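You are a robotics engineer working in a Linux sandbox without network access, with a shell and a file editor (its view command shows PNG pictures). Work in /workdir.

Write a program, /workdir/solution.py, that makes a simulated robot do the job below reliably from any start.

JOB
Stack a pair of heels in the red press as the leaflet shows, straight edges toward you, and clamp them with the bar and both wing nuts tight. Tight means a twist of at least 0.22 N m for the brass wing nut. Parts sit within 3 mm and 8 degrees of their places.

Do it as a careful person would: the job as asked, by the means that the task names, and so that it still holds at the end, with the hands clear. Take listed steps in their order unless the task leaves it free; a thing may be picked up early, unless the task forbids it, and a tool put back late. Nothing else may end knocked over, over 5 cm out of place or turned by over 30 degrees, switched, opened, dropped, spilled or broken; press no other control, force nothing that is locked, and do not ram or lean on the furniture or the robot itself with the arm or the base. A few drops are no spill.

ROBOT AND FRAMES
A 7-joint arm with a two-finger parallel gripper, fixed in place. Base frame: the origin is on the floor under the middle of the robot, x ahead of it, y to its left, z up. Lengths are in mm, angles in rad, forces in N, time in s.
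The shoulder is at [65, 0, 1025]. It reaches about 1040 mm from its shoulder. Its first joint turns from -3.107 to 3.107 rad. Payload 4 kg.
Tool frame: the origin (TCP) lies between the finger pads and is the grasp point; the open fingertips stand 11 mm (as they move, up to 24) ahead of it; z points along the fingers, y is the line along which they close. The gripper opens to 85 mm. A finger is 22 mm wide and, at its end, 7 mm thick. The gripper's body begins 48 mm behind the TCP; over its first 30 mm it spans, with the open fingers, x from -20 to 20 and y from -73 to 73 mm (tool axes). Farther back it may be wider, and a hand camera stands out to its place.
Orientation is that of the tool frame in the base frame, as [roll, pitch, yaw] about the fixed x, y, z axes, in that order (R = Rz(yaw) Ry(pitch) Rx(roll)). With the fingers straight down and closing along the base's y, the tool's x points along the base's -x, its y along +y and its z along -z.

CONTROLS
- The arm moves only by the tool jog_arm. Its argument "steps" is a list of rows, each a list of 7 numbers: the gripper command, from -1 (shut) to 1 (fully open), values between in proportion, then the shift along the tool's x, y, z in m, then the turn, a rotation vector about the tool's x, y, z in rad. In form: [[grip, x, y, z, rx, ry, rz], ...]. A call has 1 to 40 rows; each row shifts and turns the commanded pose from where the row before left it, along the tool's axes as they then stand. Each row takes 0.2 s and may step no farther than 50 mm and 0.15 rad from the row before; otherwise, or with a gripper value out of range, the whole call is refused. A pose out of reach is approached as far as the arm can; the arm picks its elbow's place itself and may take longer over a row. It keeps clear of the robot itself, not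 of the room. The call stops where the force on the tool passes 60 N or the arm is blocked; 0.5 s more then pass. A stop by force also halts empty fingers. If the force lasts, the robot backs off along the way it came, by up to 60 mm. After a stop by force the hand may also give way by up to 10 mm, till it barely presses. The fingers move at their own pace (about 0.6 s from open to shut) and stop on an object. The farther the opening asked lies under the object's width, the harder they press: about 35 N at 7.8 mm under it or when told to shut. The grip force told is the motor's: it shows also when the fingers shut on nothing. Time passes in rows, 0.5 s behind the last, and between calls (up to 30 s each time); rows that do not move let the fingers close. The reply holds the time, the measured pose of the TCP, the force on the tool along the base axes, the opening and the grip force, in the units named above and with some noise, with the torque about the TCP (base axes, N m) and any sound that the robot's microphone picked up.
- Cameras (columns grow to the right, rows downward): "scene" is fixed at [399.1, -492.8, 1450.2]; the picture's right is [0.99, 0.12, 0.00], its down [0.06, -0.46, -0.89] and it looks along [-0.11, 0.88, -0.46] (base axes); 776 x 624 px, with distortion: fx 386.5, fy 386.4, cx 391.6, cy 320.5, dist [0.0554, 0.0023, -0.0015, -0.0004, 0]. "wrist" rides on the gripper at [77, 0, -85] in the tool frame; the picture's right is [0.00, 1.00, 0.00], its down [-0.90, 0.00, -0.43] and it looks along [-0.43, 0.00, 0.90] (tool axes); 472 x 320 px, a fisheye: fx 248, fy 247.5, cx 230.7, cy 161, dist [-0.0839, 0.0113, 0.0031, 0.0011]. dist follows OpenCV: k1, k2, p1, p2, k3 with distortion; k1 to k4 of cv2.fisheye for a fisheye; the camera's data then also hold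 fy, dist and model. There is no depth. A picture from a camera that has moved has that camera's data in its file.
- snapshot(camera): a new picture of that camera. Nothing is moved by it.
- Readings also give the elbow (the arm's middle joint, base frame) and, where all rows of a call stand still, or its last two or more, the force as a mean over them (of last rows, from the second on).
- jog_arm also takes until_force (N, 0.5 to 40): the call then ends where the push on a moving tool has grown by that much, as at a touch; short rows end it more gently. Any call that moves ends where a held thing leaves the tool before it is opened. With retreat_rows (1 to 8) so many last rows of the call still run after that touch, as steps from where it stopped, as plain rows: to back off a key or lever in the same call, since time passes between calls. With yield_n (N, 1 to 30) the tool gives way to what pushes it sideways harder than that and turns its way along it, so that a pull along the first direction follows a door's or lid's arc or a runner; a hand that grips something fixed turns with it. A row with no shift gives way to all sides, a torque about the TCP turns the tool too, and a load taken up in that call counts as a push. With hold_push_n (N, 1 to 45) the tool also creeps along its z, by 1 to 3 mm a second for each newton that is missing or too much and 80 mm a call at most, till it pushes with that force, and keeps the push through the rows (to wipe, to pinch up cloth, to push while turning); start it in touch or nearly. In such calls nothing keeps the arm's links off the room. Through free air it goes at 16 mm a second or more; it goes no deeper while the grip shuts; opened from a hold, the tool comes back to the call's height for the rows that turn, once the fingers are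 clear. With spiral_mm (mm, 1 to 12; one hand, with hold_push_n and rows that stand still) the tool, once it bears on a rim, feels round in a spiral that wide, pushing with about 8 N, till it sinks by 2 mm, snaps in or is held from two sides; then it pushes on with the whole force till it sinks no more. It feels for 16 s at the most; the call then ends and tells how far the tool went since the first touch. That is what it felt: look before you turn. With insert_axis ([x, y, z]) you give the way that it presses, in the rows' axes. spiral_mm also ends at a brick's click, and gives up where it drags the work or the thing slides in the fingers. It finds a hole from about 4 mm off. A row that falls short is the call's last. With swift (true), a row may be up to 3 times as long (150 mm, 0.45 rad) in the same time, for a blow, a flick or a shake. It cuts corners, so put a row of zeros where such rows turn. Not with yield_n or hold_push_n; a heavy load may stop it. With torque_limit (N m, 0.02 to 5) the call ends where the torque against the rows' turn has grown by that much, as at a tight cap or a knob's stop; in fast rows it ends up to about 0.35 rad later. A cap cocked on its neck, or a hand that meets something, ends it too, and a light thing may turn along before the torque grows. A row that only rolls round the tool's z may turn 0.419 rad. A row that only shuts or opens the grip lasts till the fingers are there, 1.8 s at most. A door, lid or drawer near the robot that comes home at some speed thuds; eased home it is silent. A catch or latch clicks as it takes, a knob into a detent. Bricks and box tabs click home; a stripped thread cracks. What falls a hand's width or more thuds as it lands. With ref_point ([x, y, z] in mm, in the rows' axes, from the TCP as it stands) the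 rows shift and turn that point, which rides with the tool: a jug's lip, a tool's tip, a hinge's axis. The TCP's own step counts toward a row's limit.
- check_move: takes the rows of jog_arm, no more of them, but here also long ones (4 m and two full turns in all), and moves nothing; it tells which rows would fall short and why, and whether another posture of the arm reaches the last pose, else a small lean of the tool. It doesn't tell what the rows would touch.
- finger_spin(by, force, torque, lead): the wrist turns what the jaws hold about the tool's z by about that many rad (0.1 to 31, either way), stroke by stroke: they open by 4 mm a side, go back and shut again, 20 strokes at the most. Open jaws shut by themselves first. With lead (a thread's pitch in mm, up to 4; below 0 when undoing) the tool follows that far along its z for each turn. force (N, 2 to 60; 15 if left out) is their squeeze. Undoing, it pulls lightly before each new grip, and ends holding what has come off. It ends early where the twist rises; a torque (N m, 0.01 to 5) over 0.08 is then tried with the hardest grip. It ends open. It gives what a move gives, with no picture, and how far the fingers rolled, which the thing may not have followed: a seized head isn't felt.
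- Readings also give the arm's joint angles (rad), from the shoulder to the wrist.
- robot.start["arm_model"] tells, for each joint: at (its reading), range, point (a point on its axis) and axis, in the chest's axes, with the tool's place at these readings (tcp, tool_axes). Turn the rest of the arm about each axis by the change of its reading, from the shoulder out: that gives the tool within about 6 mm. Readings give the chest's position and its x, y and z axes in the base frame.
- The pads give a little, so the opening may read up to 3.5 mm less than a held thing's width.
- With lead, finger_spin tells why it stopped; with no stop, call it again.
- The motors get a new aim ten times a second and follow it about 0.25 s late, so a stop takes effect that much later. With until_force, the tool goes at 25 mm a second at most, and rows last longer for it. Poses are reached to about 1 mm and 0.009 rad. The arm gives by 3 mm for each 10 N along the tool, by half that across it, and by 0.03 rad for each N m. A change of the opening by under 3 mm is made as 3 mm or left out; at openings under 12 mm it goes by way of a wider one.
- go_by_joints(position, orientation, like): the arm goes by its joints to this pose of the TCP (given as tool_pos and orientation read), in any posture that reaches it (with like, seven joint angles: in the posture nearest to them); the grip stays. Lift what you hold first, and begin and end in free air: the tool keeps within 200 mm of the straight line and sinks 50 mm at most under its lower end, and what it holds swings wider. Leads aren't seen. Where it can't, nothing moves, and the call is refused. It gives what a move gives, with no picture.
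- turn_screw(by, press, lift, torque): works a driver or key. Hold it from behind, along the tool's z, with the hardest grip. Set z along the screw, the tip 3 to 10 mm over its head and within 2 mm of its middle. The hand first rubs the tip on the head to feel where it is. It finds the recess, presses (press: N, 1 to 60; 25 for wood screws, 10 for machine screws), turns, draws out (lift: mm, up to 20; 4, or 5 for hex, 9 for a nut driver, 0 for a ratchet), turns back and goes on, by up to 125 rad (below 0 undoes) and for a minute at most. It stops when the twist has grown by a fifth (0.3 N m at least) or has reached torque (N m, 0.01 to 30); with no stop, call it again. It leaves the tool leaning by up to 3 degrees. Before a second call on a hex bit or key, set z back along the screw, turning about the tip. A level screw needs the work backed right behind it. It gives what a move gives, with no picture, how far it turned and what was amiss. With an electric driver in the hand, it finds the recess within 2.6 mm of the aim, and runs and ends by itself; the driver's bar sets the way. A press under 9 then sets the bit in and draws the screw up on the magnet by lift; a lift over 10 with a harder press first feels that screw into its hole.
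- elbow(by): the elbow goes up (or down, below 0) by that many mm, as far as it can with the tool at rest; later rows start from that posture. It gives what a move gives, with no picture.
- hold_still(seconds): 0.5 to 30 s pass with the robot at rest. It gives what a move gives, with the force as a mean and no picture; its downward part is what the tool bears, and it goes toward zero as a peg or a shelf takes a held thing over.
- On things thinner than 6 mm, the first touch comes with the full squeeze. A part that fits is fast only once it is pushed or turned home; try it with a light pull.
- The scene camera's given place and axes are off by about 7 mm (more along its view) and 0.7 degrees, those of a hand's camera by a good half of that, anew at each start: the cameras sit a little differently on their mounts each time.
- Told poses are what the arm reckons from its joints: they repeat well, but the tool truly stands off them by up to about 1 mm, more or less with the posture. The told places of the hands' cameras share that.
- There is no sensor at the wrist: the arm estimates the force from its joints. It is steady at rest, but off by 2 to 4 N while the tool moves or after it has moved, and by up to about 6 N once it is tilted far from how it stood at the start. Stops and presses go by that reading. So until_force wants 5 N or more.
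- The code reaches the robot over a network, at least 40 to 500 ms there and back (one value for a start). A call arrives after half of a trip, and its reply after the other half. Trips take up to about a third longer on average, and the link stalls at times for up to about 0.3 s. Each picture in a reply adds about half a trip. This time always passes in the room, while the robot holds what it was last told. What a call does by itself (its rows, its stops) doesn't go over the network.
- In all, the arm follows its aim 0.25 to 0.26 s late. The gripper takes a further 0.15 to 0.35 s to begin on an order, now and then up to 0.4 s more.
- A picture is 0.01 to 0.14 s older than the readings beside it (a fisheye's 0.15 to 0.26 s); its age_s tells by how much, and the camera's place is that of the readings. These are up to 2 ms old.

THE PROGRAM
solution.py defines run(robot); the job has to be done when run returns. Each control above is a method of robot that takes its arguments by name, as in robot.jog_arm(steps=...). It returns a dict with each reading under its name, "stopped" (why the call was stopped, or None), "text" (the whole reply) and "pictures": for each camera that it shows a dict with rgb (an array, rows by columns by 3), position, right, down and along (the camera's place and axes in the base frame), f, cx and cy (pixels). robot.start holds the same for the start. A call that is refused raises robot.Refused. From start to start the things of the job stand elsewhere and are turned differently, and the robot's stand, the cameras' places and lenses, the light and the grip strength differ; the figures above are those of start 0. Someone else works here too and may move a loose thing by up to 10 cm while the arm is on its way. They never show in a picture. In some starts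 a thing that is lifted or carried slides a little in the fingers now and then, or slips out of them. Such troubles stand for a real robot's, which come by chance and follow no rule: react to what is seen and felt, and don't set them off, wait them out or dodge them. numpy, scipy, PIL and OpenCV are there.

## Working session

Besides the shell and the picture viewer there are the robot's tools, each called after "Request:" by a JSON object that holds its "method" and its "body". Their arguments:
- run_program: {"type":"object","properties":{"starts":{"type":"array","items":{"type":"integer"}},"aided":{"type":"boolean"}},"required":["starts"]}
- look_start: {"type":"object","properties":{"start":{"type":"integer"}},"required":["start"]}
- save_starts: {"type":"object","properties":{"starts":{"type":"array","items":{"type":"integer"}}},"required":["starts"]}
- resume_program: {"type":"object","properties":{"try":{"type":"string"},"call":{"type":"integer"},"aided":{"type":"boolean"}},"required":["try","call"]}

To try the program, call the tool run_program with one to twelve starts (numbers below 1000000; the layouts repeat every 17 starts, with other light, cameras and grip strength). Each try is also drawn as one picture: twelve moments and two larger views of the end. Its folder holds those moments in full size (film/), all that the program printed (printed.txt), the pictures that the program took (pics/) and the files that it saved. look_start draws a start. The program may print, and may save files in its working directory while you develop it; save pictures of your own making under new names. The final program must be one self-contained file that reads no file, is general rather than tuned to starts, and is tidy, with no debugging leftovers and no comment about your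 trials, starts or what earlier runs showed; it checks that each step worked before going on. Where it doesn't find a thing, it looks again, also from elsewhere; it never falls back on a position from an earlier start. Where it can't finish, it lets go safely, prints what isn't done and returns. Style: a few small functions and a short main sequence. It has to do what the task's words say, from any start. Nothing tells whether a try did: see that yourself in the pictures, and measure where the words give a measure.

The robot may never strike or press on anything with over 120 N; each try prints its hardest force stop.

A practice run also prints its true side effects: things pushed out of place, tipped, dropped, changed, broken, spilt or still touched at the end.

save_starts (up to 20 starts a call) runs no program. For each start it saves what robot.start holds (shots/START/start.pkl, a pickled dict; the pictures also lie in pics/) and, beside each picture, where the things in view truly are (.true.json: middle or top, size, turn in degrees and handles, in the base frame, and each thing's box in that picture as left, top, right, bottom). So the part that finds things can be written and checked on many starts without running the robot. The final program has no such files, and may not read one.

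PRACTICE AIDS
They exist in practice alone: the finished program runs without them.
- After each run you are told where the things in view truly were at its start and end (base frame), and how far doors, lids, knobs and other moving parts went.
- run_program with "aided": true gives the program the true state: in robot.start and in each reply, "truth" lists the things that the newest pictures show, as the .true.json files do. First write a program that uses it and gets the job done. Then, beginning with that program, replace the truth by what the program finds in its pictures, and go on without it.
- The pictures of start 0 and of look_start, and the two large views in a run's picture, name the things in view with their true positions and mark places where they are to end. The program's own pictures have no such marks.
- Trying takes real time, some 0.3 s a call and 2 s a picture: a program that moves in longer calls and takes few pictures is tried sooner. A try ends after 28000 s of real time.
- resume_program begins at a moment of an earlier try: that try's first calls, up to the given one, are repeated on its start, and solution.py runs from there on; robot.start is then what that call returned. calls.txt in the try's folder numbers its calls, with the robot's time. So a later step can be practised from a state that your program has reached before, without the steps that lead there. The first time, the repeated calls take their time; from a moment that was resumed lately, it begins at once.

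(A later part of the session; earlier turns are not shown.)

Request:
{"method": "run_program", "body": {"starts": [1000,1001,1002,1003,1004,1005,1006,1007,1008,1009,1010,1011]}}

```text
start 1000: the program ran to its end; ended at 1236 s after 670 calls; force stops 0; side effects: none; picture: runs/059_start1000/film.png
truly, at the start (base frame, mm): cream heel lift middle [212.0, 603.0, 744.0], turned 86.0 degrees; cream heel lift middle [613.0, 102.0, 744.0], turned -116.0 degrees; orange heel lift middle [498.0, 195.0, 744.0], turned 94.0 degrees; orange heel lift middle [250.0, 437.0, 744.0], turned 121.0 degrees; brown heel lift middle [421.0, 502.0, 744.0], turned -140.0 degrees; brown heel lift middle [644.0, 341.0, 744.0], turned -31.0 degrees; black top piece middle [697.0, 250.0, 744.0], turned -49.0 degrees; black top piece middle [351.0, 638.0, 744.0], turned -143.0 degrees; press bar middle [341.0, 278.0, 746.0], turned -45.0 degrees; brass wing nut middle [335.0, 370.0, 748.0], turned 101.0 degrees; brass wing nut middle [469.0, 115.0, 748.0], turned -51.0 degrees; red lasting pin middle [32.0, 665.0, 764.0], turned -45.0 degrees; red lasting pin middle [56.0, 690.0, 764.0], turned -45.0 degrees; red lasting pin middle [9.0, 688.0, 764.0], turned -45.0 degrees; red lasting pin middle [34.0, 713.0, 764.0], turned -45.0 degrees
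truly, at the end (base frame, mm): cream heel lift middle [463.0, 344.0, 756.0], turned -45.0 degrees; cream heel lift middle [408.0, 399.0, 756.0], turned -45.0 degrees; orange heel lift middle [407.0, 398.0, 764.0], turned -45.0 degrees; orange heel lift middle [463.0, 344.0, 764.0], turned -45.0 degrees; brown heel lift middle [407.0, 399.0, 772.0], turned -45.0 degrees; brown heel lift middle [462.0, 343.0, 772.0], turned -45.0 degrees; black top piece middle [406.0, 398.0, 780.0], turned -45.0 degrees; black top piece middle [461.0, 343.0, 780.0], turned -45.0 degrees; press bar middle [434.0, 370.0, 790.0], turned -45.0 degrees; brass wing nut middle [365.0, 438.0, 806.0], turned -134.0 degrees; brass wing nut middle [501.0, 302.0, 806.0], turned 109.0 degrees; heel leaflet middle [639.0, 565.0, 873.0], turned -45.0 degrees
not workable nut [-68.08 -94.46   8.48  90.    21.14 118.88]
 turned 0.0 34.6 -0.02/17 -0.02/17 -0.07/17 -0.09/17 -0.18/17 -0.01/17 -0.05/17 0.02/17 -0.13/17 -0.09/17 -0.10/17 -0.14/17
 turned 0.0 34.6 -0.04/17 -0.02/17 -0.01/17 0.07/17 0.17/17 0.06/17 -0.09/17 -0.07/17 -0.11/17 0.06/17 -0.11/17 0.07/17
 turned 0.01 34.4 0.13/17 -0.01/17 -0.03/17 -0.12/17 -0.05/17 -0.08/17 -0.02/17 0.07/17 0.01/17 -0.02/17 0.03/17 0.07/17 0.02/17
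 turned 0.01 34.7 0.13/17 0.03/17 0.08/17 -0.02/17 0.05/17 0.14/17 0.22/17 0.06/17 0.10/17 0.06/17 0.08/17 0.04/17 0.08/17
 turned 0.37 34.9 0.10/17 0.09/17 0.11/17 0.07/17 0.10/17 0.23/17 0.15/17 -0.03/16 0.19/16 0.69/16
 turned 0.73 34.7 0.11/17 0.17/16 -0.01/16 0.46/16 0.40/16 0.40/16 0.59/16
 turned 0.97 34.6 -0.05/17 -0.07/16 -0.16/16 0.27/16 1.18/18
 turned 0.01 35.4 -0.02/17 -0.13/16 -0.23/16 0.27/16 0.40/17 0.53/17 0.68/18 0.71/18 0.80/18 0.86/18 0.76/18 0.94/18 0.99/18
 turned 0.97 35.0 0.13/17 0.10/16 0.10/16 0.43/16 1.23/18
 turned 0.97 34.6 0.10/17 0.06/16 0.11/16 0.59/16 1.09/18
Done: both heels are stacked and clamped.

start 1001: the program ran to its end; ended at 1359 s after 701 calls; force stops 0; side effects: none; picture: runs/059_start1001/film.png
truly, at the start (base frame, mm): cream heel lift middle [324.0, 635.0, 744.0], turned -155.0 degrees; cream heel lift middle [463.0, 201.0, 744.0], turned -143.0 degrees; orange heel lift middle [510.0, 314.0, 744.0], turned -103.0 degrees; orange heel lift middle [231.0, 593.0, 744.0], turned -31.0 degrees; brown heel lift middle [273.0, 717.0, 744.0], turned 96.0 degrees; brown heel lift middle [524.0, 469.0, 744.0], turned -29.0 degrees; black top piece middle [613.0, 369.0, 744.0], turned 174.0 degrees; black top piece middle [361.0, 788.0, 744.0], turned -144.0 degrees; press bar middle [311.0, 351.0, 746.0], turned -28.0 degrees; brass wing nut middle [294.0, 490.0, 748.0], turned 144.0 degrees; brass wing nut middle [567.0, 254.0, 748.0], turned 88.0 degrees
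truly, at the end (base frame, mm): cream heel lift middle [427.0, 451.0, 756.0], turned -45.0 degrees; cream heel lift middle [373.0, 505.0, 756.0], turned -45.0 degrees; orange heel lift middle [372.0, 505.0, 764.0], turned -45.0 degrees; orange heel lift middle [427.0, 450.0, 764.0], turned -45.0 degrees; brown heel lift middle [427.0, 449.0, 772.0], turned -45.0 degrees; brown heel lift middle [371.0, 505.0, 772.0], turned -45.0 degrees; black top piece middle [371.0, 504.0, 780.0], turned -45.0 degrees; black top piece middle [426.0, 448.0, 780.0], turned -45.0 degrees; press bar middle [398.0, 477.0, 790.0], turned -45.0 degrees; brass wing nut middle [466.0, 408.0, 806.0], turned -45.0 degrees; brass wing nut middle [330.0, 544.0, 806.0], turned -109.0 degrees; heel leaflet middle [597.0, 631.0, 873.0], turned -42.0 degrees
 turned 0.0 44.5 0.06/17 0.07/17 0.07/17 0.07/17 0.08/17 0.07/17 0.08/17 0.15/17 0.14/17 -0.02/17 0.04/17 0.31/17
 turned 0.0 45.2 0.07/17 0.02/17 0.17/17 -0.04/17 0.11/17 -0.16/17 -0.04/17 0.01/17 0.15/16 0.11/16 0.18/16 0.05/16
 turned 0.01 44.2 -0.11/17 0.02/17 0.15/17 0.00/17 0.05/17 0.14/17 0.05/17 0.07/17 0.14/17 -0.03/17 -0.03/17 -0.02/17 0.19/17
 turned 0.01 45.1 0.08/17 -0.07/17 0.00/17 0.08/17 0.14/17 0.00/17 0.04/17 0.19/17 0.00/17 -0.08/17 0.07/17 0.07/17 -0.12/17
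 turned 0.01 44.9 0.05/17 0.00/17 0.03/17 0.15/17 0.13/17 0.06/17 0.18/17 0.10/17 0.14/17 0.15/17 0.07/17 0.00/17 -0.03/17
 turned 0.01 45.0 0.06/17 -0.12/17 -0.21/17 0.09/17 -0.02/17 0.01/17 0.22/17 0.29/17 0.11/17 0.14/17 0.12/17 0.13/16 0.04/16
 turned 1.09 44.9 0.13/17 -0.14/16 0.13/16 0.80/16
 turned 1.09 45.4 0.10/17 -0.03/16 0.19/16 0.69/16
 turned 0.49 44.5 0.23/17 0.08/16 0.04/16 0.50/16 0.78/16 0.91/16 0.88/16 1.03/17 1.24/17
 turned 0.97 44.7 0.06/17 -0.29/16 0.07/16 0.76/16 1.51/18
Done: both heels are stacked and clamped.

start 1002: the program ran to its end; ended at 1406 s after 756 calls; force stops 0; side effects: none; picture: runs/059_start1002/film.png
truly, at the start (base frame, mm): cream heel lift middle [410.0, 523.0, 744.0], turned 111.0 degrees; cream heel lift middle [481.0, 115.0, 744.0], turned -108.0 degrees; orange heel lift middle [576.0, 368.0, 744.0], turned 142.0 degrees; orange heel lift middle [239.0, 637.0, 744.0], turned -41.0 degrees; brown heel lift middle [136.0, 533.0, 744.0], turned -59.0 degrees; brown heel lift middle [691.0, 318.0, 744.0], turned 157.0 degrees; black top piece middle [572.0, 187.0, 744.0], turned 174.0 degrees; black top piece middle [217.0, 477.0, 744.0], turned 13.0 degrees; press bar middle [325.0, 298.0, 746.0], turned 104.0 degrees; brass wing nut middle [502.0, 301.0, 748.0], turned 11.0 degrees; brass wing nut middle [292.0, 538.0, 748.0], turned 100.0 degrees
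truly, at the end (base frame, mm): cream heel lift middle [428.0, 379.0, 756.0], turned -45.0 degrees; cream heel lift middle [373.0, 434.0, 756.0], turned -46.0 degrees; orange heel lift middle [372.0, 434.0, 764.0], turned -45.0 degrees; orange heel lift middle [427.0, 379.0, 764.0], turned -45.0 degrees; brown heel lift middle [372.0, 434.0, 772.0], turned -45.0 degrees; brown heel lift middle [427.0, 378.0, 772.0], turned -45.0 degrees; black top piece middle [426.0, 378.0, 780.0], turned -45.0 degrees; black top piece middle [371.0, 433.0, 780.0], turned -45.0 degrees; press bar middle [399.0, 405.0, 790.0], turned -45.0 degrees; brass wing nut middle [466.0, 337.0, 806.0], turned 152.0 degrees; brass wing nut middle [330.0, 473.0, 806.0], turned 179.0 degrees; heel leaflet middle [552.0, 618.0, 873.0], turned -45.0 degrees
 turned 0.0 26.8 0.08/17 0.01/17 0.04/16 -0.01/16 0.02/16 -0.13/16 0.07/16 -0.08/16 0.02/16 0.02/16 0.05/16 0.13/16
start_nut (1,): the part slipped out of the fingers
  call 446
 turned 0.0 26.4 0.04/17 0.07/17 -0.05/17 0.02/16 -0.05/16 0.01/16 -0.11/16 -0.08/16 0.02/16 0.09/16 0.00/16 -0.12/16
 turned 0.01 27.0 -0.03/17 0.00/17 0.02/17 -0.02/17 0.02/17 0.01/17 0.01/17 0.00/17 0.06/17 -0.05/17 0.07/17 0.06/17 -0.08/17
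 turned 0.01 26.7 -0.05/17 -0.14/17 -0.01/17 -0.09/17 -0.13/17 -0.05/17 -0.15/17 -0.03/17 -0.05/17 -0.03/17 -0.08/17 0.01/17 0.02/
 turned 0.01 26.6 -0.04/17 -0.02/17 -0.11/17 -0.10/17 -0.04/17 -0.05/17 -0.15/17 -0.07/17 -0.07/17 -0.04/17 -0.08/17 0.03/17 -0.07
 turned 0.01 26.9 0.01/17 -0.08/17 0.00/17 -0.06/17 -0.07/17 -0.02/17 -0.05/17 -0.04/17 -0.07/17 0.00/17 -0.07/17 -0.12/17 -0.11/1
 turned 0.73 26.4 0.00/17 -0.02/16 -0.07/16 0.36/16 0.46/16 0.48/17 0.67/17
 turned 0.97 27.2 0.02/17 -0.10/16 -0.04/16 0.31/16 0.94/18
 turned 0.13 27.1 0.04/17 -0.04/16 -0.09/16 0.34/16 0.74/18 0.66/18 0.73/18 0.78/18 0.78/18 1.04/18 0.90/18 1.13/19
 turned 0.85 27.0 0.08/17 -0.01/16 -0.05/16 0.25/16 0.94/18 1.06/22
Done: both heels are stacked and clamped.

start 1003: the program ran to its end; ended at 1603 s after 851 calls; force stops 0; side effects: none; picture: runs/059_start1003/film.png
truly, at the start (base frame, mm): cream heel lift middle [359.0, 610.0, 744.0], turned 32.0 degrees; cream heel lift middle [689.0, 320.0, 744.0], turned -67.0 degrees; orange heel lift middle [581.0, 270.0, 744.0], turned 87.0 degrees; orange heel lift middle [206.0, 557.0, 744.0], turned -143.0 degrees; brown heel lift middle [290.0, 518.0, 744.0], turned 142.0 degrees; brown heel lift middle [491.0, 234.0, 744.0], turned -126.0 degrees; black top piece middle [554.0, 471.0, 744.0], turned 30.0 degrees; black top piece middle [165.0, 683.0, 744.0], turned 61.0 degrees; press bar middle [222.0, 402.0, 746.0], turned 135.0 degrees; brass wing nut middle [218.0, 740.0, 748.0], turned 147.0 degrees; brass wing nut middle [345.0, 302.0, 748.0], turned 51.0 degrees; red lasting pin middle [32.0, 736.0, 764.0], turned -45.0 degrees; red lasting pin middle [9.0, 759.0, 764.0], turned -45.0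 degrees; red lasting pin middle [56.0, 761.0, 764.0], turned -45.0 degrees; red lasting pin middle [34.0, 783.0, 764.0], turned -45.0 degrees; red lasting pin middle [-14.0, 781.0, 764.0], turned -45.0 degrees
truly, at the end (base frame, mm): cream heel lift middle [408.0, 469.0, 756.0], turned -45.0 degrees; cream heel lift middle [463.0, 415.0, 756.0], turned -45.0 degrees; orange heel lift middle [407.0, 469.0, 764.0], turned -45.0 degrees; orange heel lift middle [463.0, 414.0, 764.0], turned -45.0 degrees; brown heel lift middle [407.0, 469.0, 772.0], turned -46.0 degrees; brown heel lift middle [462.0, 414.0, 772.0], turned -45.0 degrees; black top piece middle [406.0, 468.0, 780.0], turned -45.0 degrees; black top piece middle [461.0, 414.0, 780.0], turned -45.0 degrees; press bar middle [434.0, 440.0, 790.0], turned 135.0 degrees; brass wing nut middle [501.0, 373.0, 806.0], turned -128.0 degrees; brass wing nut middle [365.0, 508.0, 806.0], turned 84.0 degrees; heel leaflet middle [644.0, 628.0, 873.0], turned -46.0 degrees
stack ('cream', -1): the part slipped out of the fingers
  call 58
stack ('orange', 1): the part slipped out of the fingers
  call 166
stack ('bar', -1): the part slipped out of the fingers
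  call 330
start_nut (-1,): the part slipped out of the fingers
  call 414
not there nut
 turned 0.0 41.4 -0.08/17 -0.03/17 -0.01/17 -0.24/17 -0.04/17 -0.02/17 -0.10/17 -0.15/17 -0.11/17 -0.04/17 0.01/16 -0.11/16
 turned 0.0 41.8 -0.09/17 -0.15/17 -0.07/17 -0.04/17 -0.03/17 0.03/17 -0.10/16 -0.11/16 -0.03/16 -0.08/16 -0.21/16 -0.06/16
 turned 0.01 41.6 0.04/17 -0.02/17 0.00/17 0.00/17 0.05/17 0.02/17 -0.06/17 0.00/17 0.00/17 0.01/17 -0.06/17 0.01/17 -0.05/17
 turned 0.01 41.8 -0.03/17 -0.04/17 0.06/17 -0.08/17 0.01/17 -0.05/17 -0.07/17 -0.04/17 0.07/17 0.01/17 -0.08/17 0.07/17 -0.03/17
 turned 0.01 41.6 -0.03/17 -0.04/17 -0.05/17 -0.25/17 -0.24/17 -0.24/17 -0.10/17 -0.16/17 -0.15/17 -0.03/17 -0.09/17 -0.12/17 -0.0
 turned 0.01 42.0 -0.12/17 0.02/17 -0.02/17 0.02/17 -0.04/17 -0.01/17 -0.08/17 0.10/17 -0.11/17 -0.17/16 -0.07/16 0.40/16 0.32/16
 turned 0.97 41.6 -0.16/17 -0.21/16 -0.06/16 0.22/16 0.93/17
 turned 0.97 41.9 0.03/17 -0.13/16 -0.09/16 0.22/16 0.55/16
 turned 0.97 41.5 0.01/17 -0.13/16 -0.11/16 0.39/16 1.07/17
 turned 0.01 42.0 0.03/17 -0.07/16 -0.08/16 0.45/16 0.40/17 0.63/17 0.59/17 0.72/17 0.82/17 0.71/17 0.74/17 0.80/17 0.96/17
 turned 0.97 41.7 0.03/17 -0.06/16 -0.06/16 0.37/16 1.32/17
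 turned 0.73 42.0 -0.01/17 -0.17/16 -0.09/16 0.27/16 1.05/17 0.93/17 1.06/17
Done: both heels are stacked and clamped.

start 1004: the program ran to its end; ended at 1696 s after 907 calls; force stops 0; side effects: none; picture: runs/059_start1004/film.png
truly, at the start (base frame, mm): cream heel lift middle [280.0, 457.0, 744.0], turned 15.0 degrees; cream heel lift middle [501.0, 158.0, 744.0], turned -153.0 degrees; orange heel lift middle [359.0, 328.0, 744.0], turned 46.0 degrees; orange heel lift middle [193.0, 548.0, 744.0], turned 84.0 degrees; brown heel lift middle [185.0, 397.0, 744.0], turned -105.0 degrees; brown heel lift middle [733.0, 232.0, 744.0], turned 29.0 degrees; black top piece middle [641.0, 289.0, 744.0], turned 154.0 degrees; black top piece middle [538.0, 415.0, 744.0], turned -8.0 degrees; press bar middle [299.0, 262.0, 746.0], turned -48.0 degrees; brass wing nut middle [368.0, 534.0, 748.0], turned -127.0 degrees; brass wing nut middle [541.0, 261.0, 748.0], turned 142.0 degrees
truly, at the end (base frame, mm): cream heel lift middle [408.0, 399.0, 756.0], turned -45.0 degrees; cream heel lift middle [463.0, 344.0, 756.0], turned -45.0 degrees; orange heel lift middle [407.0, 399.0, 764.0], turned -45.0 degrees; orange heel lift middle [463.0, 344.0, 764.0], turned -45.0 degrees; brown heel lift middle [407.0, 398.0, 772.0], turned -45.0 degrees; brown heel lift middle [462.0, 343.0, 772.0], turned -45.0 degrees; black top piece middle [461.0, 343.0, 780.0], turned -45.0 degrees; black top piece middle [406.0, 397.0, 780.0], turned -45.0 degrees; press bar middle [433.0, 370.0, 790.0], turned 135.0 degrees; brass wing nut middle [366.0, 438.0, 806.0], turned -122.0 degrees; brass wing nut middle [501.0, 302.0, 806.0], turned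 161.0 degrees; heel leaflet middle [628.0, 566.0, 873.0], turned -46.0 degrees
stack ('orange', -1): the part slipped out of the fingers
  call 124
start_nut (-1,): the part slipped out of the fingers
  call 381
not there nut
 turned 0.0 42.0 0.27/17 0.08/17 0.16/17 0.15/17 0.16/17 0.08/17 0.18/17 0.04/17 0.07/17 0.14/17 0.22/17 0.11/17 0.16/17
missed nut 16.91 [160.86  11.72  27.01 168.1    0.    96.3 ]
missed nut 14.84 [167.61  11.05  25.76 168.92   0.   117.12]
missed nut 14.88 [170.62   4.36  25.67 168.63   0.   117.08]
not workable nut [ 177.65   -2.2     7.17   90.     22.25 -155.32]
missed nut 7.28 [168.77  14.83  26.28 168.93   0.   115.1 ]
missed nut 13.51 [169.53  12.76  25.68 169.83   0.   104.83]
start_nut (1,): no nut part was found that can be taken
  call 618
start_nut (1,): the part slipped out of the fingers
  call 650
not there nut
 turned 0.0 42.0 0.04/17 0.04/17 0.12/17 0.13/17 0.08/17 0.06/17 0.12/17 0.16/17 0.08/17 0.05/17 0.07/17 0.17/17
 turned 0.13 41.8 0.16/17 0.18/17 0.21/17 0.28/17 0.34/17 0.29/17 0.27/17 0.07/16 0.14/16 0.24/16 0.34/16 0.58/16
 turned 0.01 42.0 0.15/17 0.24/17 0.11/17 0.19/17 0.21/17 0.26/17 0.30/17 0.32/17 0.27/17 0.16/17 0.02/16 0.39/16 0.37/16
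 turned 1.09 41.2 0.28/17 0.10/16 0.18/16 0.60/16
 turned 0.73 41.6 0.23/17 0.16/16 0.11/16 0.40/16 0.37/16 0.45/16 0.55/16
 turned 0.73 41.6 0.28/17 0.20/16 0.16/16 0.57/16 0.84/16 0.86/16 1.12/16
 turned 0.13 42.6 0.22/17 0.20/16 0.20/16 0.54/16 0.58/16 0.76/16 0.71/16 0.77/16 0.88/16 0.89/16 0.79/16 1.09/17
Done: both heels are stacked and clamped.

start 1005: the program ran to its end; ended at 1338 s after 749 calls; force stops 0; side effects: none; picture: runs/059_start1005/film.png
truly, at the start (base frame, mm): cream heel lift middle [374.0, 636.0, 744.0], turned 67.0 degrees; cream heel lift middle [420.0, 204.0, 744.0], turned -8.0 degrees; orange heel lift middle [640.0, 388.0, 744.0], turned -90.0 degrees; orange heel lift middle [214.0, 627.0, 744.0], turned 142.0 degrees; brown heel lift middle [279.0, 683.0, 744.0], turned -48.0 degrees; brown heel lift middle [509.0, 282.0, 744.0], turned 117.0 degrees; black top piece middle [567.0, 446.0, 744.0], turned -11.0 degrees; black top piece middle [106.0, 730.0, 744.0], turned 124.0 degrees; press bar middle [186.0, 514.0, 746.0], turned -43.0 degrees; brass wing nut middle [459.0, 398.0, 748.0], turned -62.0 degrees; brass wing nut middle [361.0, 337.0, 748.0], turned -80.0 degrees
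truly, at the end (base frame, mm): cream heel lift middle [392.0, 486.0, 756.0], turned -45.0 degrees; cream heel lift middle [337.0, 541.0, 756.0], turned -45.0 degrees; orange heel lift middle [392.0, 485.0, 764.0], turned -45.0 degrees; orange heel lift middle [336.0, 540.0, 764.0], turned -45.0 degrees; brown heel lift middle [391.0, 485.0, 772.0], turned -45.0 degrees; brown heel lift middle [336.0, 540.0, 772.0], turned -45.0 degrees; black top piece middle [335.0, 539.0, 780.0], turned -45.0 degrees; black top piece middle [391.0, 484.0, 780.0], turned -45.0 degrees; press bar middle [362.0, 512.0, 790.0], turned -45.0 degrees; brass wing nut middle [431.0, 443.0, 806.0], turned 99.0 degrees; brass wing nut middle [295.0, 579.0, 806.0], turned 45.0 degrees; heel leaflet middle [535.0, 706.0, 873.0], turned -42.0 degrees
 turned 0.0 31.5 0.04/17 -0.10/17 -0.03/17 -0.04/17 -0.12/17 -0.08/17 -0.08/17 0.00/17 -0.07/17 -0.18/16 -0.11/16 -0.07/16
not workable nut [176.86  15.31   8.47  90.    21.52 -23.52]
not workable nut [  -2.12 -136.8    -0.      0.      0.     84.45]
not there nut
 turned 0.0 31.7 -0.12/17 -0.01/17 -0.10/17 -0.13/17 -0.03/17 -0.06/17 -0.07/17 -0.02/17 -0.07/17 -0.06/17 -0.15/16 0.00/16
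 turned 0.01 32.0 -0.02/17 0.02/17 -0.08/17 -0.05/17 -0.09/17 -0.09/17 -0.07/17 -0.02/17 0.05/17 0.00/17 -0.09/17 -0.03/17 -0.09/1
 turned 0.01 32.3 0.03/17 -0.06/17 0.05/17 -0.07/17 0.06/17 0.01/17 0.05/17 -0.04/17 0.01/17 0.10/17 0.03/17 0.04/17 -0.05/17
 turned 0.13 31.8 0.02/17 0.02/17 0.02/17 0.02/17 -0.08/17 -0.08/17 -0.04/17 0.11/17 -0.11/16 -0.16/16 0.33/16 0.68/18
 turned 0.25 31.7 0.02/17 0.00/16 -0.06/16 0.26/16 0.47/16 0.31/16 0.31/16 0.36/16 0.48/16 0.49/16 0.54/16
 turned 0.85 31.6 0.02/17 -0.09/16 -0.13/16 0.36/16 0.83/18 1.26/21
 turned 0.01 32.0 -0.08/17 0.06/16 0.09/16 0.32/16 0.60/17 0.57/17 0.67/17 0.83/17 0.84/17 0.90/17 0.87/18 1.02/18 0.94/18
 turned 0.85 31.4 0.02/17 0.05/16 -0.01/16 0.56/16 0.95/18 1.57/21
 turned 0.85 31.6 0.07/17 0.02/16 0.06/16 0.24/16 1.02/18 1.23/18
Done: both heels are stacked and clamped.

start 1006: the program ran to its end; ended at 1352 s after 712 calls; force stops 0; side effects: none; picture: runs/059_start1006/film.png
truly, at the start (base frame, mm): cream heel lift middle [216.0, 422.0, 744.0], turned 83.0 degrees; cream heel lift middle [547.0, 67.0, 744.0], turned -151.0 degrees; orange heel lift middle [668.0, 231.0, 744.0], turned -127.0 degrees; orange heel lift middle [306.0, 607.0, 744.0], turned -37.0 degrees; brown heel lift middle [140.0, 366.0, 744.0], turned 117.0 degrees; brown heel lift middle [505.0, 188.0, 744.0], turned -130.0 degrees; black top piece middle [574.0, 294.0, 744.0], turned -82.0 degrees; black top piece middle [152.0, 503.0, 744.0], turned -95.0 degrees; press bar middle [333.0, 240.0, 746.0], turned 157.0 degrees; brass wing nut middle [282.0, 492.0, 748.0], turned 149.0 degrees; brass wing nut middle [601.0, 145.0, 748.0], turned 36.0 degrees
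truly, at the end (base frame, mm): cream heel lift middle [428.0, 309.0, 756.0], turned -45.0 degrees; cream heel lift middle [373.0, 364.0, 756.0], turned -45.0 degrees; orange heel lift middle [372.0, 364.0, 764.0], turned -45.0 degrees; orange heel lift middle [427.0, 308.0, 764.0], turned -45.0 degrees; brown heel lift middle [426.0, 308.0, 772.0], turned -45.0 degrees; brown heel lift middle [371.0, 362.0, 772.0], turned -46.0 degrees; black top piece middle [371.0, 362.0, 780.0], turned -44.0 degrees; black top piece middle [425.0, 307.0, 780.0], turned -45.0 degrees; press bar middle [398.0, 335.0, 790.0], turned 135.0 degrees; brass wing nut middle [330.0, 402.0, 806.0], turned -122.0 degrees; brass wing nut middle [466.0, 267.0, 806.0], turned 104.0 degrees; heel leaflet middle [592.0, 528.0, 873.0], turned -45.0 degrees
not there black
 turned 0.0 33.6 0.32/17 0.17/17 0.15/17 0.18/16 0.24/16 0.11/16 0.04/16 0.10/16 0.24/16 0.07/16 0.11/16 0.20/16
start_nut (1,): the part slipped out of the fingers
  call 401
 turned 0.0 33.9 0.29/17 0.05/17 0.19/17 0.18/16 0.15/16 0.13/16 0.11/16 0.07/16 -0.09/16 0.14/16 -0.03/16
 turned 0.01 33.6 0.24/17 0.22/17 0.25/17 0.19/17 0.30/17 0.11/17 0.15/17 0.08/17 0.28/17 0.29/17 0.15/17 0.14/17 0.09/17
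 turned 0.01 34.2 0.08/17 0.17/17 0.31/17 0.11/17 0.25/17 0.22/17 0.21/17 -0.10/17 0.20/17 -0.02/17 0.12/17 0.12/17 0.25/17
 turned 0.25 33.9 0.39/17 0.17/17 0.31/17 0.17/17 0.21/17 0.14/17 0.02/16 0.08/16 0.41/16 0.19/16 0.63/16
 turned 0.25 33.2 0.19/17 0.08/17 -0.15/16 0.14/16 0.39/16 0.26/16 0.39/16 0.37/16 0.41/16 0.38/16 0.56/16
 turned 0.49 33.6 0.21/17 0.22/16 0.01/16 0.52/16 0.69/16 0.65/17 0.72/17 0.94/17 1.08/17
 turned 0.01 33.4 0.11/17 -0.06/16 0.14/16 0.50/16 0.65/16 0.48/16 0.56/16 0.60/16 0.47/16 0.53/16 0.85/17 0.47/16 0.88/17
 turned 0.97 33.5 0.02/17 0.05/16 0.06/16 0.40/16 1.39/18
 turned 0.25 33.1 0.03/17 0.17/16 0.20/16 0.45/16 0.70/17 0.80/17 0.98/17 0.63/17 0.87/17 1.02/17 1.23/17
Done: both heels are stacked and clamped.

start 1007: the program ran to its end; ended at 1312 s after 654 calls; force stops 0; side effects: none; picture: runs/059_start1007/film.png
truly, at the start (base frame, mm): cream heel lift middle [380.0, 525.0, 744.0], turned 105.0 degrees; cream heel lift middle [523.0, 77.0, 744.0], turned 95.0 degrees; orange heel lift middle [445.0, 144.0, 744.0], turned -84.0 degrees; orange heel lift middle [330.0, 643.0, 744.0], turned 55.0 degrees; brown heel lift middle [184.0, 367.0, 744.0], turned -63.0 degrees; brown heel lift middle [686.0, 228.0, 744.0], turned -160.0 degrees; black top piece middle [546.0, 219.0, 744.0], turned -115.0 degrees; black top piece middle [228.0, 442.0, 744.0], turned 24.0 degrees; press bar middle [292.0, 230.0, 746.0], turned -48.0 degrees; brass wing nut middle [620.0, 187.0, 748.0], turned -95.0 degrees; brass wing nut middle [373.0, 271.0, 748.0], turned -39.0 degrees; heel leaflet middle [626.0, 507.0, 873.0], turned -45.0 degrees
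truly, at the end (base frame, mm): cream heel lift middle [427.0, 309.0, 756.0], turned -45.0 degrees; cream heel lift middle [373.0, 363.0, 756.0], turned -45.0 degrees; orange heel lift middle [371.0, 364.0, 764.0], turned -45.0 degrees; orange heel lift middle [428.0, 308.0, 764.0], turned -44.0 degrees; brown heel lift middle [371.0, 364.0, 772.0], turned -45.0 degrees; brown heel lift middle [427.0, 308.0, 772.0], turned -45.0 degrees; black top piece middle [370.0, 363.0, 780.0], turned -45.0 degrees; black top piece middle [426.0, 307.0, 780.0], turned -45.0 degrees; press bar middle [398.0, 334.0, 790.0], turned 135.0 degrees; brass wing nut middle [466.0, 267.0, 806.0], turned -89.0 degrees; brass wing nut middle [330.0, 402.0, 806.0], turned 87.0 degrees; heel leaflet middle [626.0, 507.0, 873.0], turned -45.0 degrees
not there cream
 turned 0.0 43.9 0.40/17 0.25/17 0.19/17 0.26/17 0.14/17 0.05/17 0.21/17 -0.02/17 0.10/17 0.25/17 0.25/17 0.23/17
 turned 0.0 43.9 0.26/17 0.33/17 0.10/17 0.18/17 0.06/17 0.21/17 0.21/17 0.27/17 0.14/17 -0.07/17 0.08/17 0.17/17
 turned 0.01 43.9 0.21/17 0.14/17 0.18/17 -0.06/17 0.18/17 0.27/17 0.15/17 0.12/17 0.17/17 0.23/17 0.38/17 0.23/17 0.21/17
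 turned 0.13 43.7 0.24/17 0.24/17 0.24/17 0.24/17 0.23/17 0.26/17 0.25/17 0.28/17 0.34/17 0.26/17 0.36/17 0.53/17
 turned 1.09 43.4 0.31/17 0.05/16 0.29/16 0.60/16
 turned 0.37 43.9 0.24/17 0.21/16 0.22/16 0.58/16 0.71/16 0.93/16 0.86/16 0.92/16 1.04/16 1.16/17
 turned 0.25 43.8 0.17/17 0.17/16 0.20/16 0.64/16 0.72/16 0.74/16 1.04/16 1.01/16 1.03/16 0.93/16 1.18/17
Done: both heels are stacked and clamped.

start 1008: the program ran to its end; ended at 1230 s after 718 calls; force stops 0; side effects: none; picture: runs/059_start1008/film.png
truly, at the start (base frame, mm): cream heel lift middle [165.0, 583.0, 744.0], turned 99.0 degrees; cream heel lift middle [609.0, 354.0, 744.0], turned 126.0 degrees; orange heel lift middle [344.0, 233.0, 744.0], turned -98.0 degrees; orange heel lift middle [82.0, 701.0, 744.0], turned -179.0 degrees; brown heel lift middle [24.0, 545.0, 744.0], turned -143.0 degrees; brown heel lift middle [420.0, 295.0, 744.0], turned 64.0 degrees; black top piece middle [471.0, 212.0, 744.0], turned -51.0 degrees; black top piece middle [213.0, 755.0, 744.0], turned -119.0 degrees; press bar middle [186.0, 383.0, 746.0], turned 146.0 degrees; brass wing nut middle [459.0, 409.0, 748.0], turned -108.0 degrees; brass wing nut middle [272.0, 617.0, 748.0], turned 146.0 degrees
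truly, at the end (base frame, mm): cream heel lift middle [322.0, 415.0, 756.0], turned -45.0 degrees; cream heel lift middle [266.0, 470.0, 756.0], turned -45.0 degrees; orange heel lift middle [266.0, 470.0, 764.0], turned -45.0 degrees; orange heel lift middle [321.0, 414.0, 764.0], turned -45.0 degrees; brown heel lift middle [265.0, 469.0, 772.0], turned -45.0 degrees; brown heel lift middle [321.0, 414.0, 772.0], turned -45.0 degrees; black top piece middle [264.0, 469.0, 780.0], turned -45.0 degrees; black top piece middle [320.0, 413.0, 780.0], turned -45.0 degrees; press bar middle [291.0, 441.0, 790.0], turned 135.0 degrees; brass wing nut middle [360.0, 373.0, 806.0], turned 97.0 degrees; brass wing nut middle [224.0, 508.0, 806.0], turned -135.0 degrees; heel leaflet middle [502.0, 623.0, 873.0], turned -45.0 degrees
 turned 0.0 25.8 0.07/17 0.00/17 -0.15/17 0.13/17 -0.02/16 -0.05/16 -0.04/16 -0.27/16 0.03/16 -0.24/16 -0.13/16 0.19/16
not there nut
not there nut
 turned 0.0 25.8 -0.06/17 -0.18/17 -0.04/16 -0.07/16 0.05/16 -0.04/16 -0.05/16 -0.04/16 0.01/16 -0.02/16 0.01/16 -0.07/16
 turned 0.01 25.9 0.03/17 -0.04/17 -0.05/17 0.06/17 0.08/17 0.00/17 0.08/17 0.10/17 -0.06/17 0.07/17 -0.03/17 0.02/17 -0.10/17
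 turned 0.01 26.2 -0.04/17 -0.10/17 0.06/17 0.00/17 -0.06/17 -0.02/17 -0.04/17 -0.09/17 0.03/17 0.08/17 0.06/17 0.01/17 0.06/17
 turned 0.01 26.0 -0.17/17 -0.14/17 -0.07/17 0.02/17 0.11/17 0.09/17 -0.05/17 -0.19/17 -0.01/17 -0.17/17 -0.16/17 -0.08/17 -0.05/1
 turned 0.01 25.4 -0.08/17 -0.11/17 -0.12/17 -0.12/17 -0.14/17 -0.26/17 -0.16/17 -0.05/17 -0.09/17 -0.14/17 -0.24/17 -0.19/17 0.06
 turned 0.85 25.4 0.06/17 -0.04/17 -0.02/16 0.04/16 0.50/17 1.03/20
 turned 0.97 25.7 0.17/17 0.09/16 0.14/16 0.42/16 0.71/18
 turned 0.73 25.5 -0.04/17 -0.20/16 -0.19/16 0.06/16 1.02/18 0.95/22 1.36/25
 turned 0.13 25.7 -0.07/17 -0.06/16 -0.05/16 0.04/16 0.66/17 0.73/17 0.79/18 0.84/18 0.87/18 0.88/19 1.03/21 1.08/22
Done: both heels are stacked and clamped.

start 1009: the program ran to its end; ended at 1300 s after 629 calls; force stops 0; side effects: none; picture: runs/059_start1009/film.png
truly, at the start (base frame, mm): cream heel lift middle [304.0, 466.0, 744.0], turned -79.0 degrees; cream heel lift middle [542.0, 152.0, 744.0], turned -67.0 degrees; orange heel lift middle [463.0, 89.0, 744.0], turned -97.0 degrees; orange heel lift middle [193.0, 587.0, 744.0], turned -7.0 degrees; brown heel lift middle [222.0, 416.0, 744.0], turned 50.0 degrees; brown heel lift middle [686.0, 144.0, 744.0], turned -26.0 degrees; black top piece middle [626.0, 273.0, 744.0], turned -134.0 degrees; black top piece middle [353.0, 594.0, 744.0], turned 86.0 degrees; press bar middle [348.0, 214.0, 746.0], turned -66.0 degrees; brass wing nut middle [476.0, 421.0, 748.0], turned 83.0 degrees; brass wing nut middle [532.0, 337.0, 748.0], turned 134.0 degrees; red lasting pin middle [32.0, 595.0, 764.0], turned -45.0 degrees; red lasting pin middle [56.0, 619.0, 764.0], turned -45.0 degrees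; red lasting pin middle [9.0, 617.0, 764.0], turned -45.0 degrees; red lasting pin middle [34.0, 642.0, 764.0], turned -45.0 degrees; pin block middle [48.0, 656.0, 750.0], turned -45.0 degrees
truly, at the end (base frame, mm): cream heel lift middle [463.0, 273.0, 756.0], turned -45.0 degrees; cream heel lift middle [407.0, 329.0, 756.0], turned -45.0 degrees; orange heel lift middle [407.0, 329.0, 764.0], turned -46.0 degrees; orange heel lift middle [463.0, 273.0, 764.0], turned -45.0 degrees; brown heel lift middle [462.0, 272.0, 772.0], turned -45.0 degrees; brown heel lift middle [407.0, 328.0, 772.0], turned -46.0 degrees; black top piece middle [406.0, 327.0, 780.0], turned -45.0 degrees; black top piece middle [462.0, 272.0, 780.0], turned -45.0 degrees; press bar middle [434.0, 299.0, 790.0], turned 135.0 degrees; brass wing nut middle [501.0, 231.0, 806.0], turned -60.0 degrees; brass wing nut middle [366.0, 367.0, 806.0], turned 32.0 degrees; heel leaflet middle [627.0, 493.0, 873.0], turned -45.0 degrees
 turned 0.0 25.9 0.22/17 0.15/17 0.15/16 0.14/16 0.15/16 0.08/16 0.08/16 0.14/16 0.05/16 0.20/16 0.15/16 0.08/16
 turned 0.0 26.0 0.18/17 0.24/17 0.08/17 0.09/16 0.12/16 0.04/16 -0.01/16 0.13/16 0.08/16 -0.04/16 0.09/16 -0.03/16
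 turned 0.01 25.8 0.19/17 0.16/17 0.10/17 0.14/17 0.08/17 0.27/17 0.09/17 0.14/17 0.00/17 0.21/17 -0.02/17 0.11/17 0.11/17
 turned 0.01 25.6 0.06/17 0.06/17 0.25/17 0.11/17 0.01/17 -0.03/17 0.15/17 0.04/17 0.12/17 0.17/17 0.19/17 0.22/17 0.03/17
 turned 0.01 25.3 0.13/17 0.19/17 0.14/17 0.24/17 0.15/17 0.09/17 0.19/17 0.17/17 0.18/17 -0.06/16 0.03/16 0.40/16 0.84/18
 turned 0.97 25.9 0.02/17 0.27/16 0.20/16 0.13/16 0.72/17
 turned 0.97 25.2 0.24/17 0.12/16 0.17/16 0.50/16 1.07/18
 turned 0.61 25.5 -0.02/17 0.06/16 0.12/16 0.41/16 0.59/17 0.77/17 0.73/17 1.10/17
Done: both heels are stacked and clamped.

start 1010: the program ran to its end; ended at 1427 s after 813 calls; force stops 0; side effects: none; picture: runs/059_start1010/film.png
truly, at the start (base frame, mm): cream heel lift middle [332.0, 704.0, 744.0], turned 66.0 degrees; cream heel lift middle [485.0, 154.0, 744.0], turned 65.0 degrees; orange heel lift middle [414.0, 232.0, 744.0], turned 31.0 degrees; orange heel lift middle [287.0, 594.0, 744.0], turned -28.0 degrees; brown heel lift middle [184.0, 697.0, 744.0], turned -39.0 degrees; brown heel lift middle [529.0, 337.0, 744.0], turned 122.0 degrees; black top piece middle [571.0, 242.0, 744.0], turned -164.0 degrees; black top piece middle [495.0, 524.0, 744.0], turned 177.0 degrees; press bar middle [272.0, 406.0, 746.0], turned -27.0 degrees; brass wing nut middle [389.0, 645.0, 748.0], turned 118.0 degrees; brass wing nut middle [539.0, 437.0, 748.0], turned -35.0 degrees
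truly, at the end (base frame, mm): cream heel lift middle [428.0, 450.0, 756.0], turned -45.0 degrees; cream heel lift middle [372.0, 505.0, 756.0], turned -45.0 degrees; orange heel lift middle [427.0, 450.0, 764.0], turned -45.0 degrees; orange heel lift middle [372.0, 505.0, 764.0], turned -45.0 degrees; brown heel lift middle [427.0, 450.0, 772.0], turned -45.0 degrees; brown heel lift middle [372.0, 505.0, 772.0], turned -45.0 degrees; black top piece middle [426.0, 449.0, 780.0], turned -45.0 degrees; black top piece middle [370.0, 503.0, 780.0], turned -45.0 degrees; press bar middle [398.0, 477.0, 790.0], turned -45.0 degrees; brass wing nut middle [466.0, 408.0, 806.0], turned -31.0 degrees; brass wing nut middle [330.0, 544.0, 806.0], turned 174.0 degrees; heel leaflet middle [592.0, 670.0, 873.0], turned -45.0 degrees
stack ('brown', -1): the part slipped out of the fingers
  call 170
start_nut (-1,): the part slipped out of the fingers
  call 340
 turned 0.0 19.4 0.06/17 -0.01/17 0.00/17 -0.03/16 0.01/16 0.08/16 0.11/16 -0.09/16 -0.01/16 -0.06/16 0.01/16 0.01/16
 turned 0.0 19.6 0.07/17 -0.10/17 0.01/16 -0.03/16 -0.09/16 -0.01/16 -0.02/16 0.07/16 0.04/16 -0.06/16 -0.05/16 -0.06/16
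 turned 0.01 20.0 0.00/17 -0.11/17 0.01/17 0.02/17 0.07/17 0.11/17 0.07/17 0.08/17 0.06/17 -0.04/17 0.00/17 0.08/17 -0.01/17
 turned 0.01 20.2 -0.04/17 -0.15/17 0.04/17 -0.03/17 0.00/17 -0.03/17 -0.07/17 -0.01/17 0.06/17 -0.05/17 0.05/17 -0.14/17 -0.01/17
 turned 0.01 20.1 0.03/17 -0.06/17 -0.09/17 -0.04/17 -0.07/17 -0.03/17 0.06/17 -0.01/17 0.02/17 -0.16/17 -0.02/17 -0.24/17 -0.05/1
 turned 0.01 19.5 -0.05/17 -0.08/17 0.02/17 0.06/17 -0.15/17 -0.06/17 0.00/17 0.04/17 0.01/17 0.15/17 0.14/17 -0.04/17 0.01/17
 turned 0.01 19.9 -0.13/17 0.01/17 -0.06/17 -0.19/17 -0.09/17 0.01/17 -0.02/17 0.04/17 -0.01/17 -0.05/17 -0.08/17 0.03/17 -0.10/16
 turned 0.97 19.7 0.08/17 -0.07/16 -0.05/16 0.30/16 0.79/19
 turned 0.97 19.5 0.11/17 -0.01/16 0.01/16 0.05/16 0.75/18
 turned 0.01 19.9 -0.15/17 -0.03/16 -0.11/16 0.01/16 0.85/18 0.91/19 0.77/20 0.97/20 0.67/21 0.76/21 0.85/21 0.90/22 0.92/22
 turned 0.73 19.8 -0.03/17 -0.03/16 -0.14/16 0.28/16 0.79/18 0.73/22 0.52/26
 turned 0.73 19.6 0.20/17 0.10/16 0.01/16 0.26/16 0.67/18 1.01/22 0.53/26
Done: both heels are stacked and clamped.

start 1011: the program ran to its end; ended at 2253 s after 919 calls; force stops 0; side effects: none; picture: runs/059_start1011/film.png
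truly, at the start (base frame, mm): cream heel lift middle [571.0, 147.0, 744.0], turned -26.0 degrees; cream heel lift middle [411.0, -111.0, 744.0], turned -177.0 degrees; orange heel lift middle [310.0, -70.0, 744.0], turned 32.0 degrees; orange heel lift middle [576.0, 264.0, 744.0], turned 96.0 degrees; brown heel lift middle [369.0, 82.0, 744.0], turned -62.0 degrees; brown heel lift middle [443.0, -198.0, 744.0], turned -160.0 degrees; black top piece middle [523.0, -106.0, 744.0], turned -112.0 degrees; black top piece middle [442.0, 326.0, 744.0], turned 88.0 degrees; press bar middle [287.0, 267.0, 746.0], turned -90.0 degrees; brass wing nut middle [325.0, -1.0, 748.0], turned -169.0 degrees; brass wing nut middle [392.0, 174.0, 748.0], turned 48.0 degrees; heel leaflet middle [742.0, 105.0, 873.0], turned -90.0 degrees
truly, at the end (base frame, mm): cream heel lift middle [471.0, 144.0, 756.0], turned -90.0 degrees; cream heel lift middle [470.0, 66.0, 756.0], turned -90.0 degrees; orange heel lift middle [469.0, 65.0, 764.0], turned -90.0 degrees; orange heel lift middle [470.0, 144.0, 764.0], turned -90.0 degrees; brown heel lift middle [469.0, 144.0, 772.0], turned -90.0 degrees; brown heel lift middle [470.0, 65.0, 772.0], turned -90.0 degrees; black top piece middle [469.0, 144.0, 780.0], turned -90.0 degrees; black top piece middle [468.0, 65.0, 780.0], turned -90.0 degrees; press bar middle [468.0, 105.0, 790.0], turned -90.0 degrees; brass wing nut middle [468.0, 201.0, 806.0], turned 178.0 degrees; brass wing nut middle [468.0, 9.0, 806.0], turned 61.0 degrees; heel leaflet middle [742.0, 105.0, 873.0], turned -90.0 degrees
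not there orange
stack ('orange', 1): the part slipped out of the fingers
  call 143
stack ('black', -1): the part slipped out of the fingers
  call 238
start_nut (-1,): the part slipped out of the fingers
  call 330
not workable nut [  0.52 -65.56  -0.03   0.     0.    32.55]
start_nut (-1,): the part slipped out of the fingers
  call 382
 turned 0.0 30.1 0.08/17 0.09/17 0.12/17 0.00/17 -0.01/16 -0.02/16 0.00/16 0.06/16 0.16/16 0.04/16 -0.03/16 0.07/16 0.09/16
nudge nut [  0.52 -65.98  -0.     0.     0.    32.79] [  0.49 -40.42  38.2  180.     0.    90.08] [  0.57 -95.42  38.2 ]
not there nut
nudge nut [  0.25 -66.02  -0.01   0.     0.    31.42] [  0.21 -40.83  38.2  180.     0.    90.08] [  0.29 -95.83  38.2 ]
not there nut
nudge nut [ -0.29 -67.14  -0.02   0.     0.    31.2 ] [ -0.33 -42.    38.2  180.     0.    90.08] [ -0.25 -97.    38.2 ]
not there nut
nudge nut [  0.43 -66.09  -0.01   0.     0.    31.03] [  0.39 -40.99  38.2  180.     0.    90.08] [  0.47 -95.99  38.2 ]
not there nut
nudge nut [ -0.57 -67.16  -0.02   0.     0.    30.9 ] [ -0.61 -42.11  38.2  180.     0.    90.08] [ -0.53 -97.11  38.2 ]
not there nut
start_nut (1,): no nut part was found that can be taken
  call 612
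not there nut
nudge nut [ -0.11 -67.57   0.07   0.23   0.47  31.36] [ -0.05 -42.37  38.2  180.     0.    90.08] [  0.03 -97.37  38.2 ]
nudge nut [-11.22 -69.1   24.85 146.66 -47.25  46.17] [ -2.71 -43.35  38.2  180.     0.    90.08] [ -2.63 -98.35  38.2 ]
not there nut
 turned 0.0 29.7 0.13/17 0.19/17 0.02/17 -0.03/17 0.01/16 0.01/16 0.15/16 0.08/16 0.07/16 0.19/16 -0.08/16 0.12/16
 turned 0.01 29.9 0.00/17 0.03/17 0.20/17 0.04/17 0.06/17 0.07/17 0.14/17 -0.03/17 0.00/17 -0.05/17 0.08/17 0.12/17 0.04/17
 turned 0.01 29.8 0.10/17 0.00/17 0.11/17 -0.05/17 0.06/17 0.05/17 0.14/17 0.05/17 0.07/17 0.03/17 -0.02/17 0.17/17 0.16/17
 turned 0.25 29.5 0.11/17 0.16/17 0.14/17 0.02/17 -0.05/17 0.05/17 0.14/17 0.12/16 0.01/16 0.49/16 1.30/18
 turned 1.09 29.8 0.13/17 -0.03/16 0.07/16 0.51/16
 turned 0.97 29.4 0.19/17 -0.03/16 0.05/16 0.39/16 1.17/18
 turned 0.01 29.7 0.13/17 0.09/16 0.14/16 0.36/16 0.46/16 0.61/16 0.74/16 0.79/17 0.79/17 0.96/17 0.82/17 1.00/17 0.88/18
 turned 0.97 29.8 0.00/17 0.08/16 0.06/16 0.44/16 1.40/18
 turned 0.85 29.8 0.10/17 0.05/16 0.16/16 0.30/16 0.95/17 1.10/18
Done: both heels are stacked and clamped.
```

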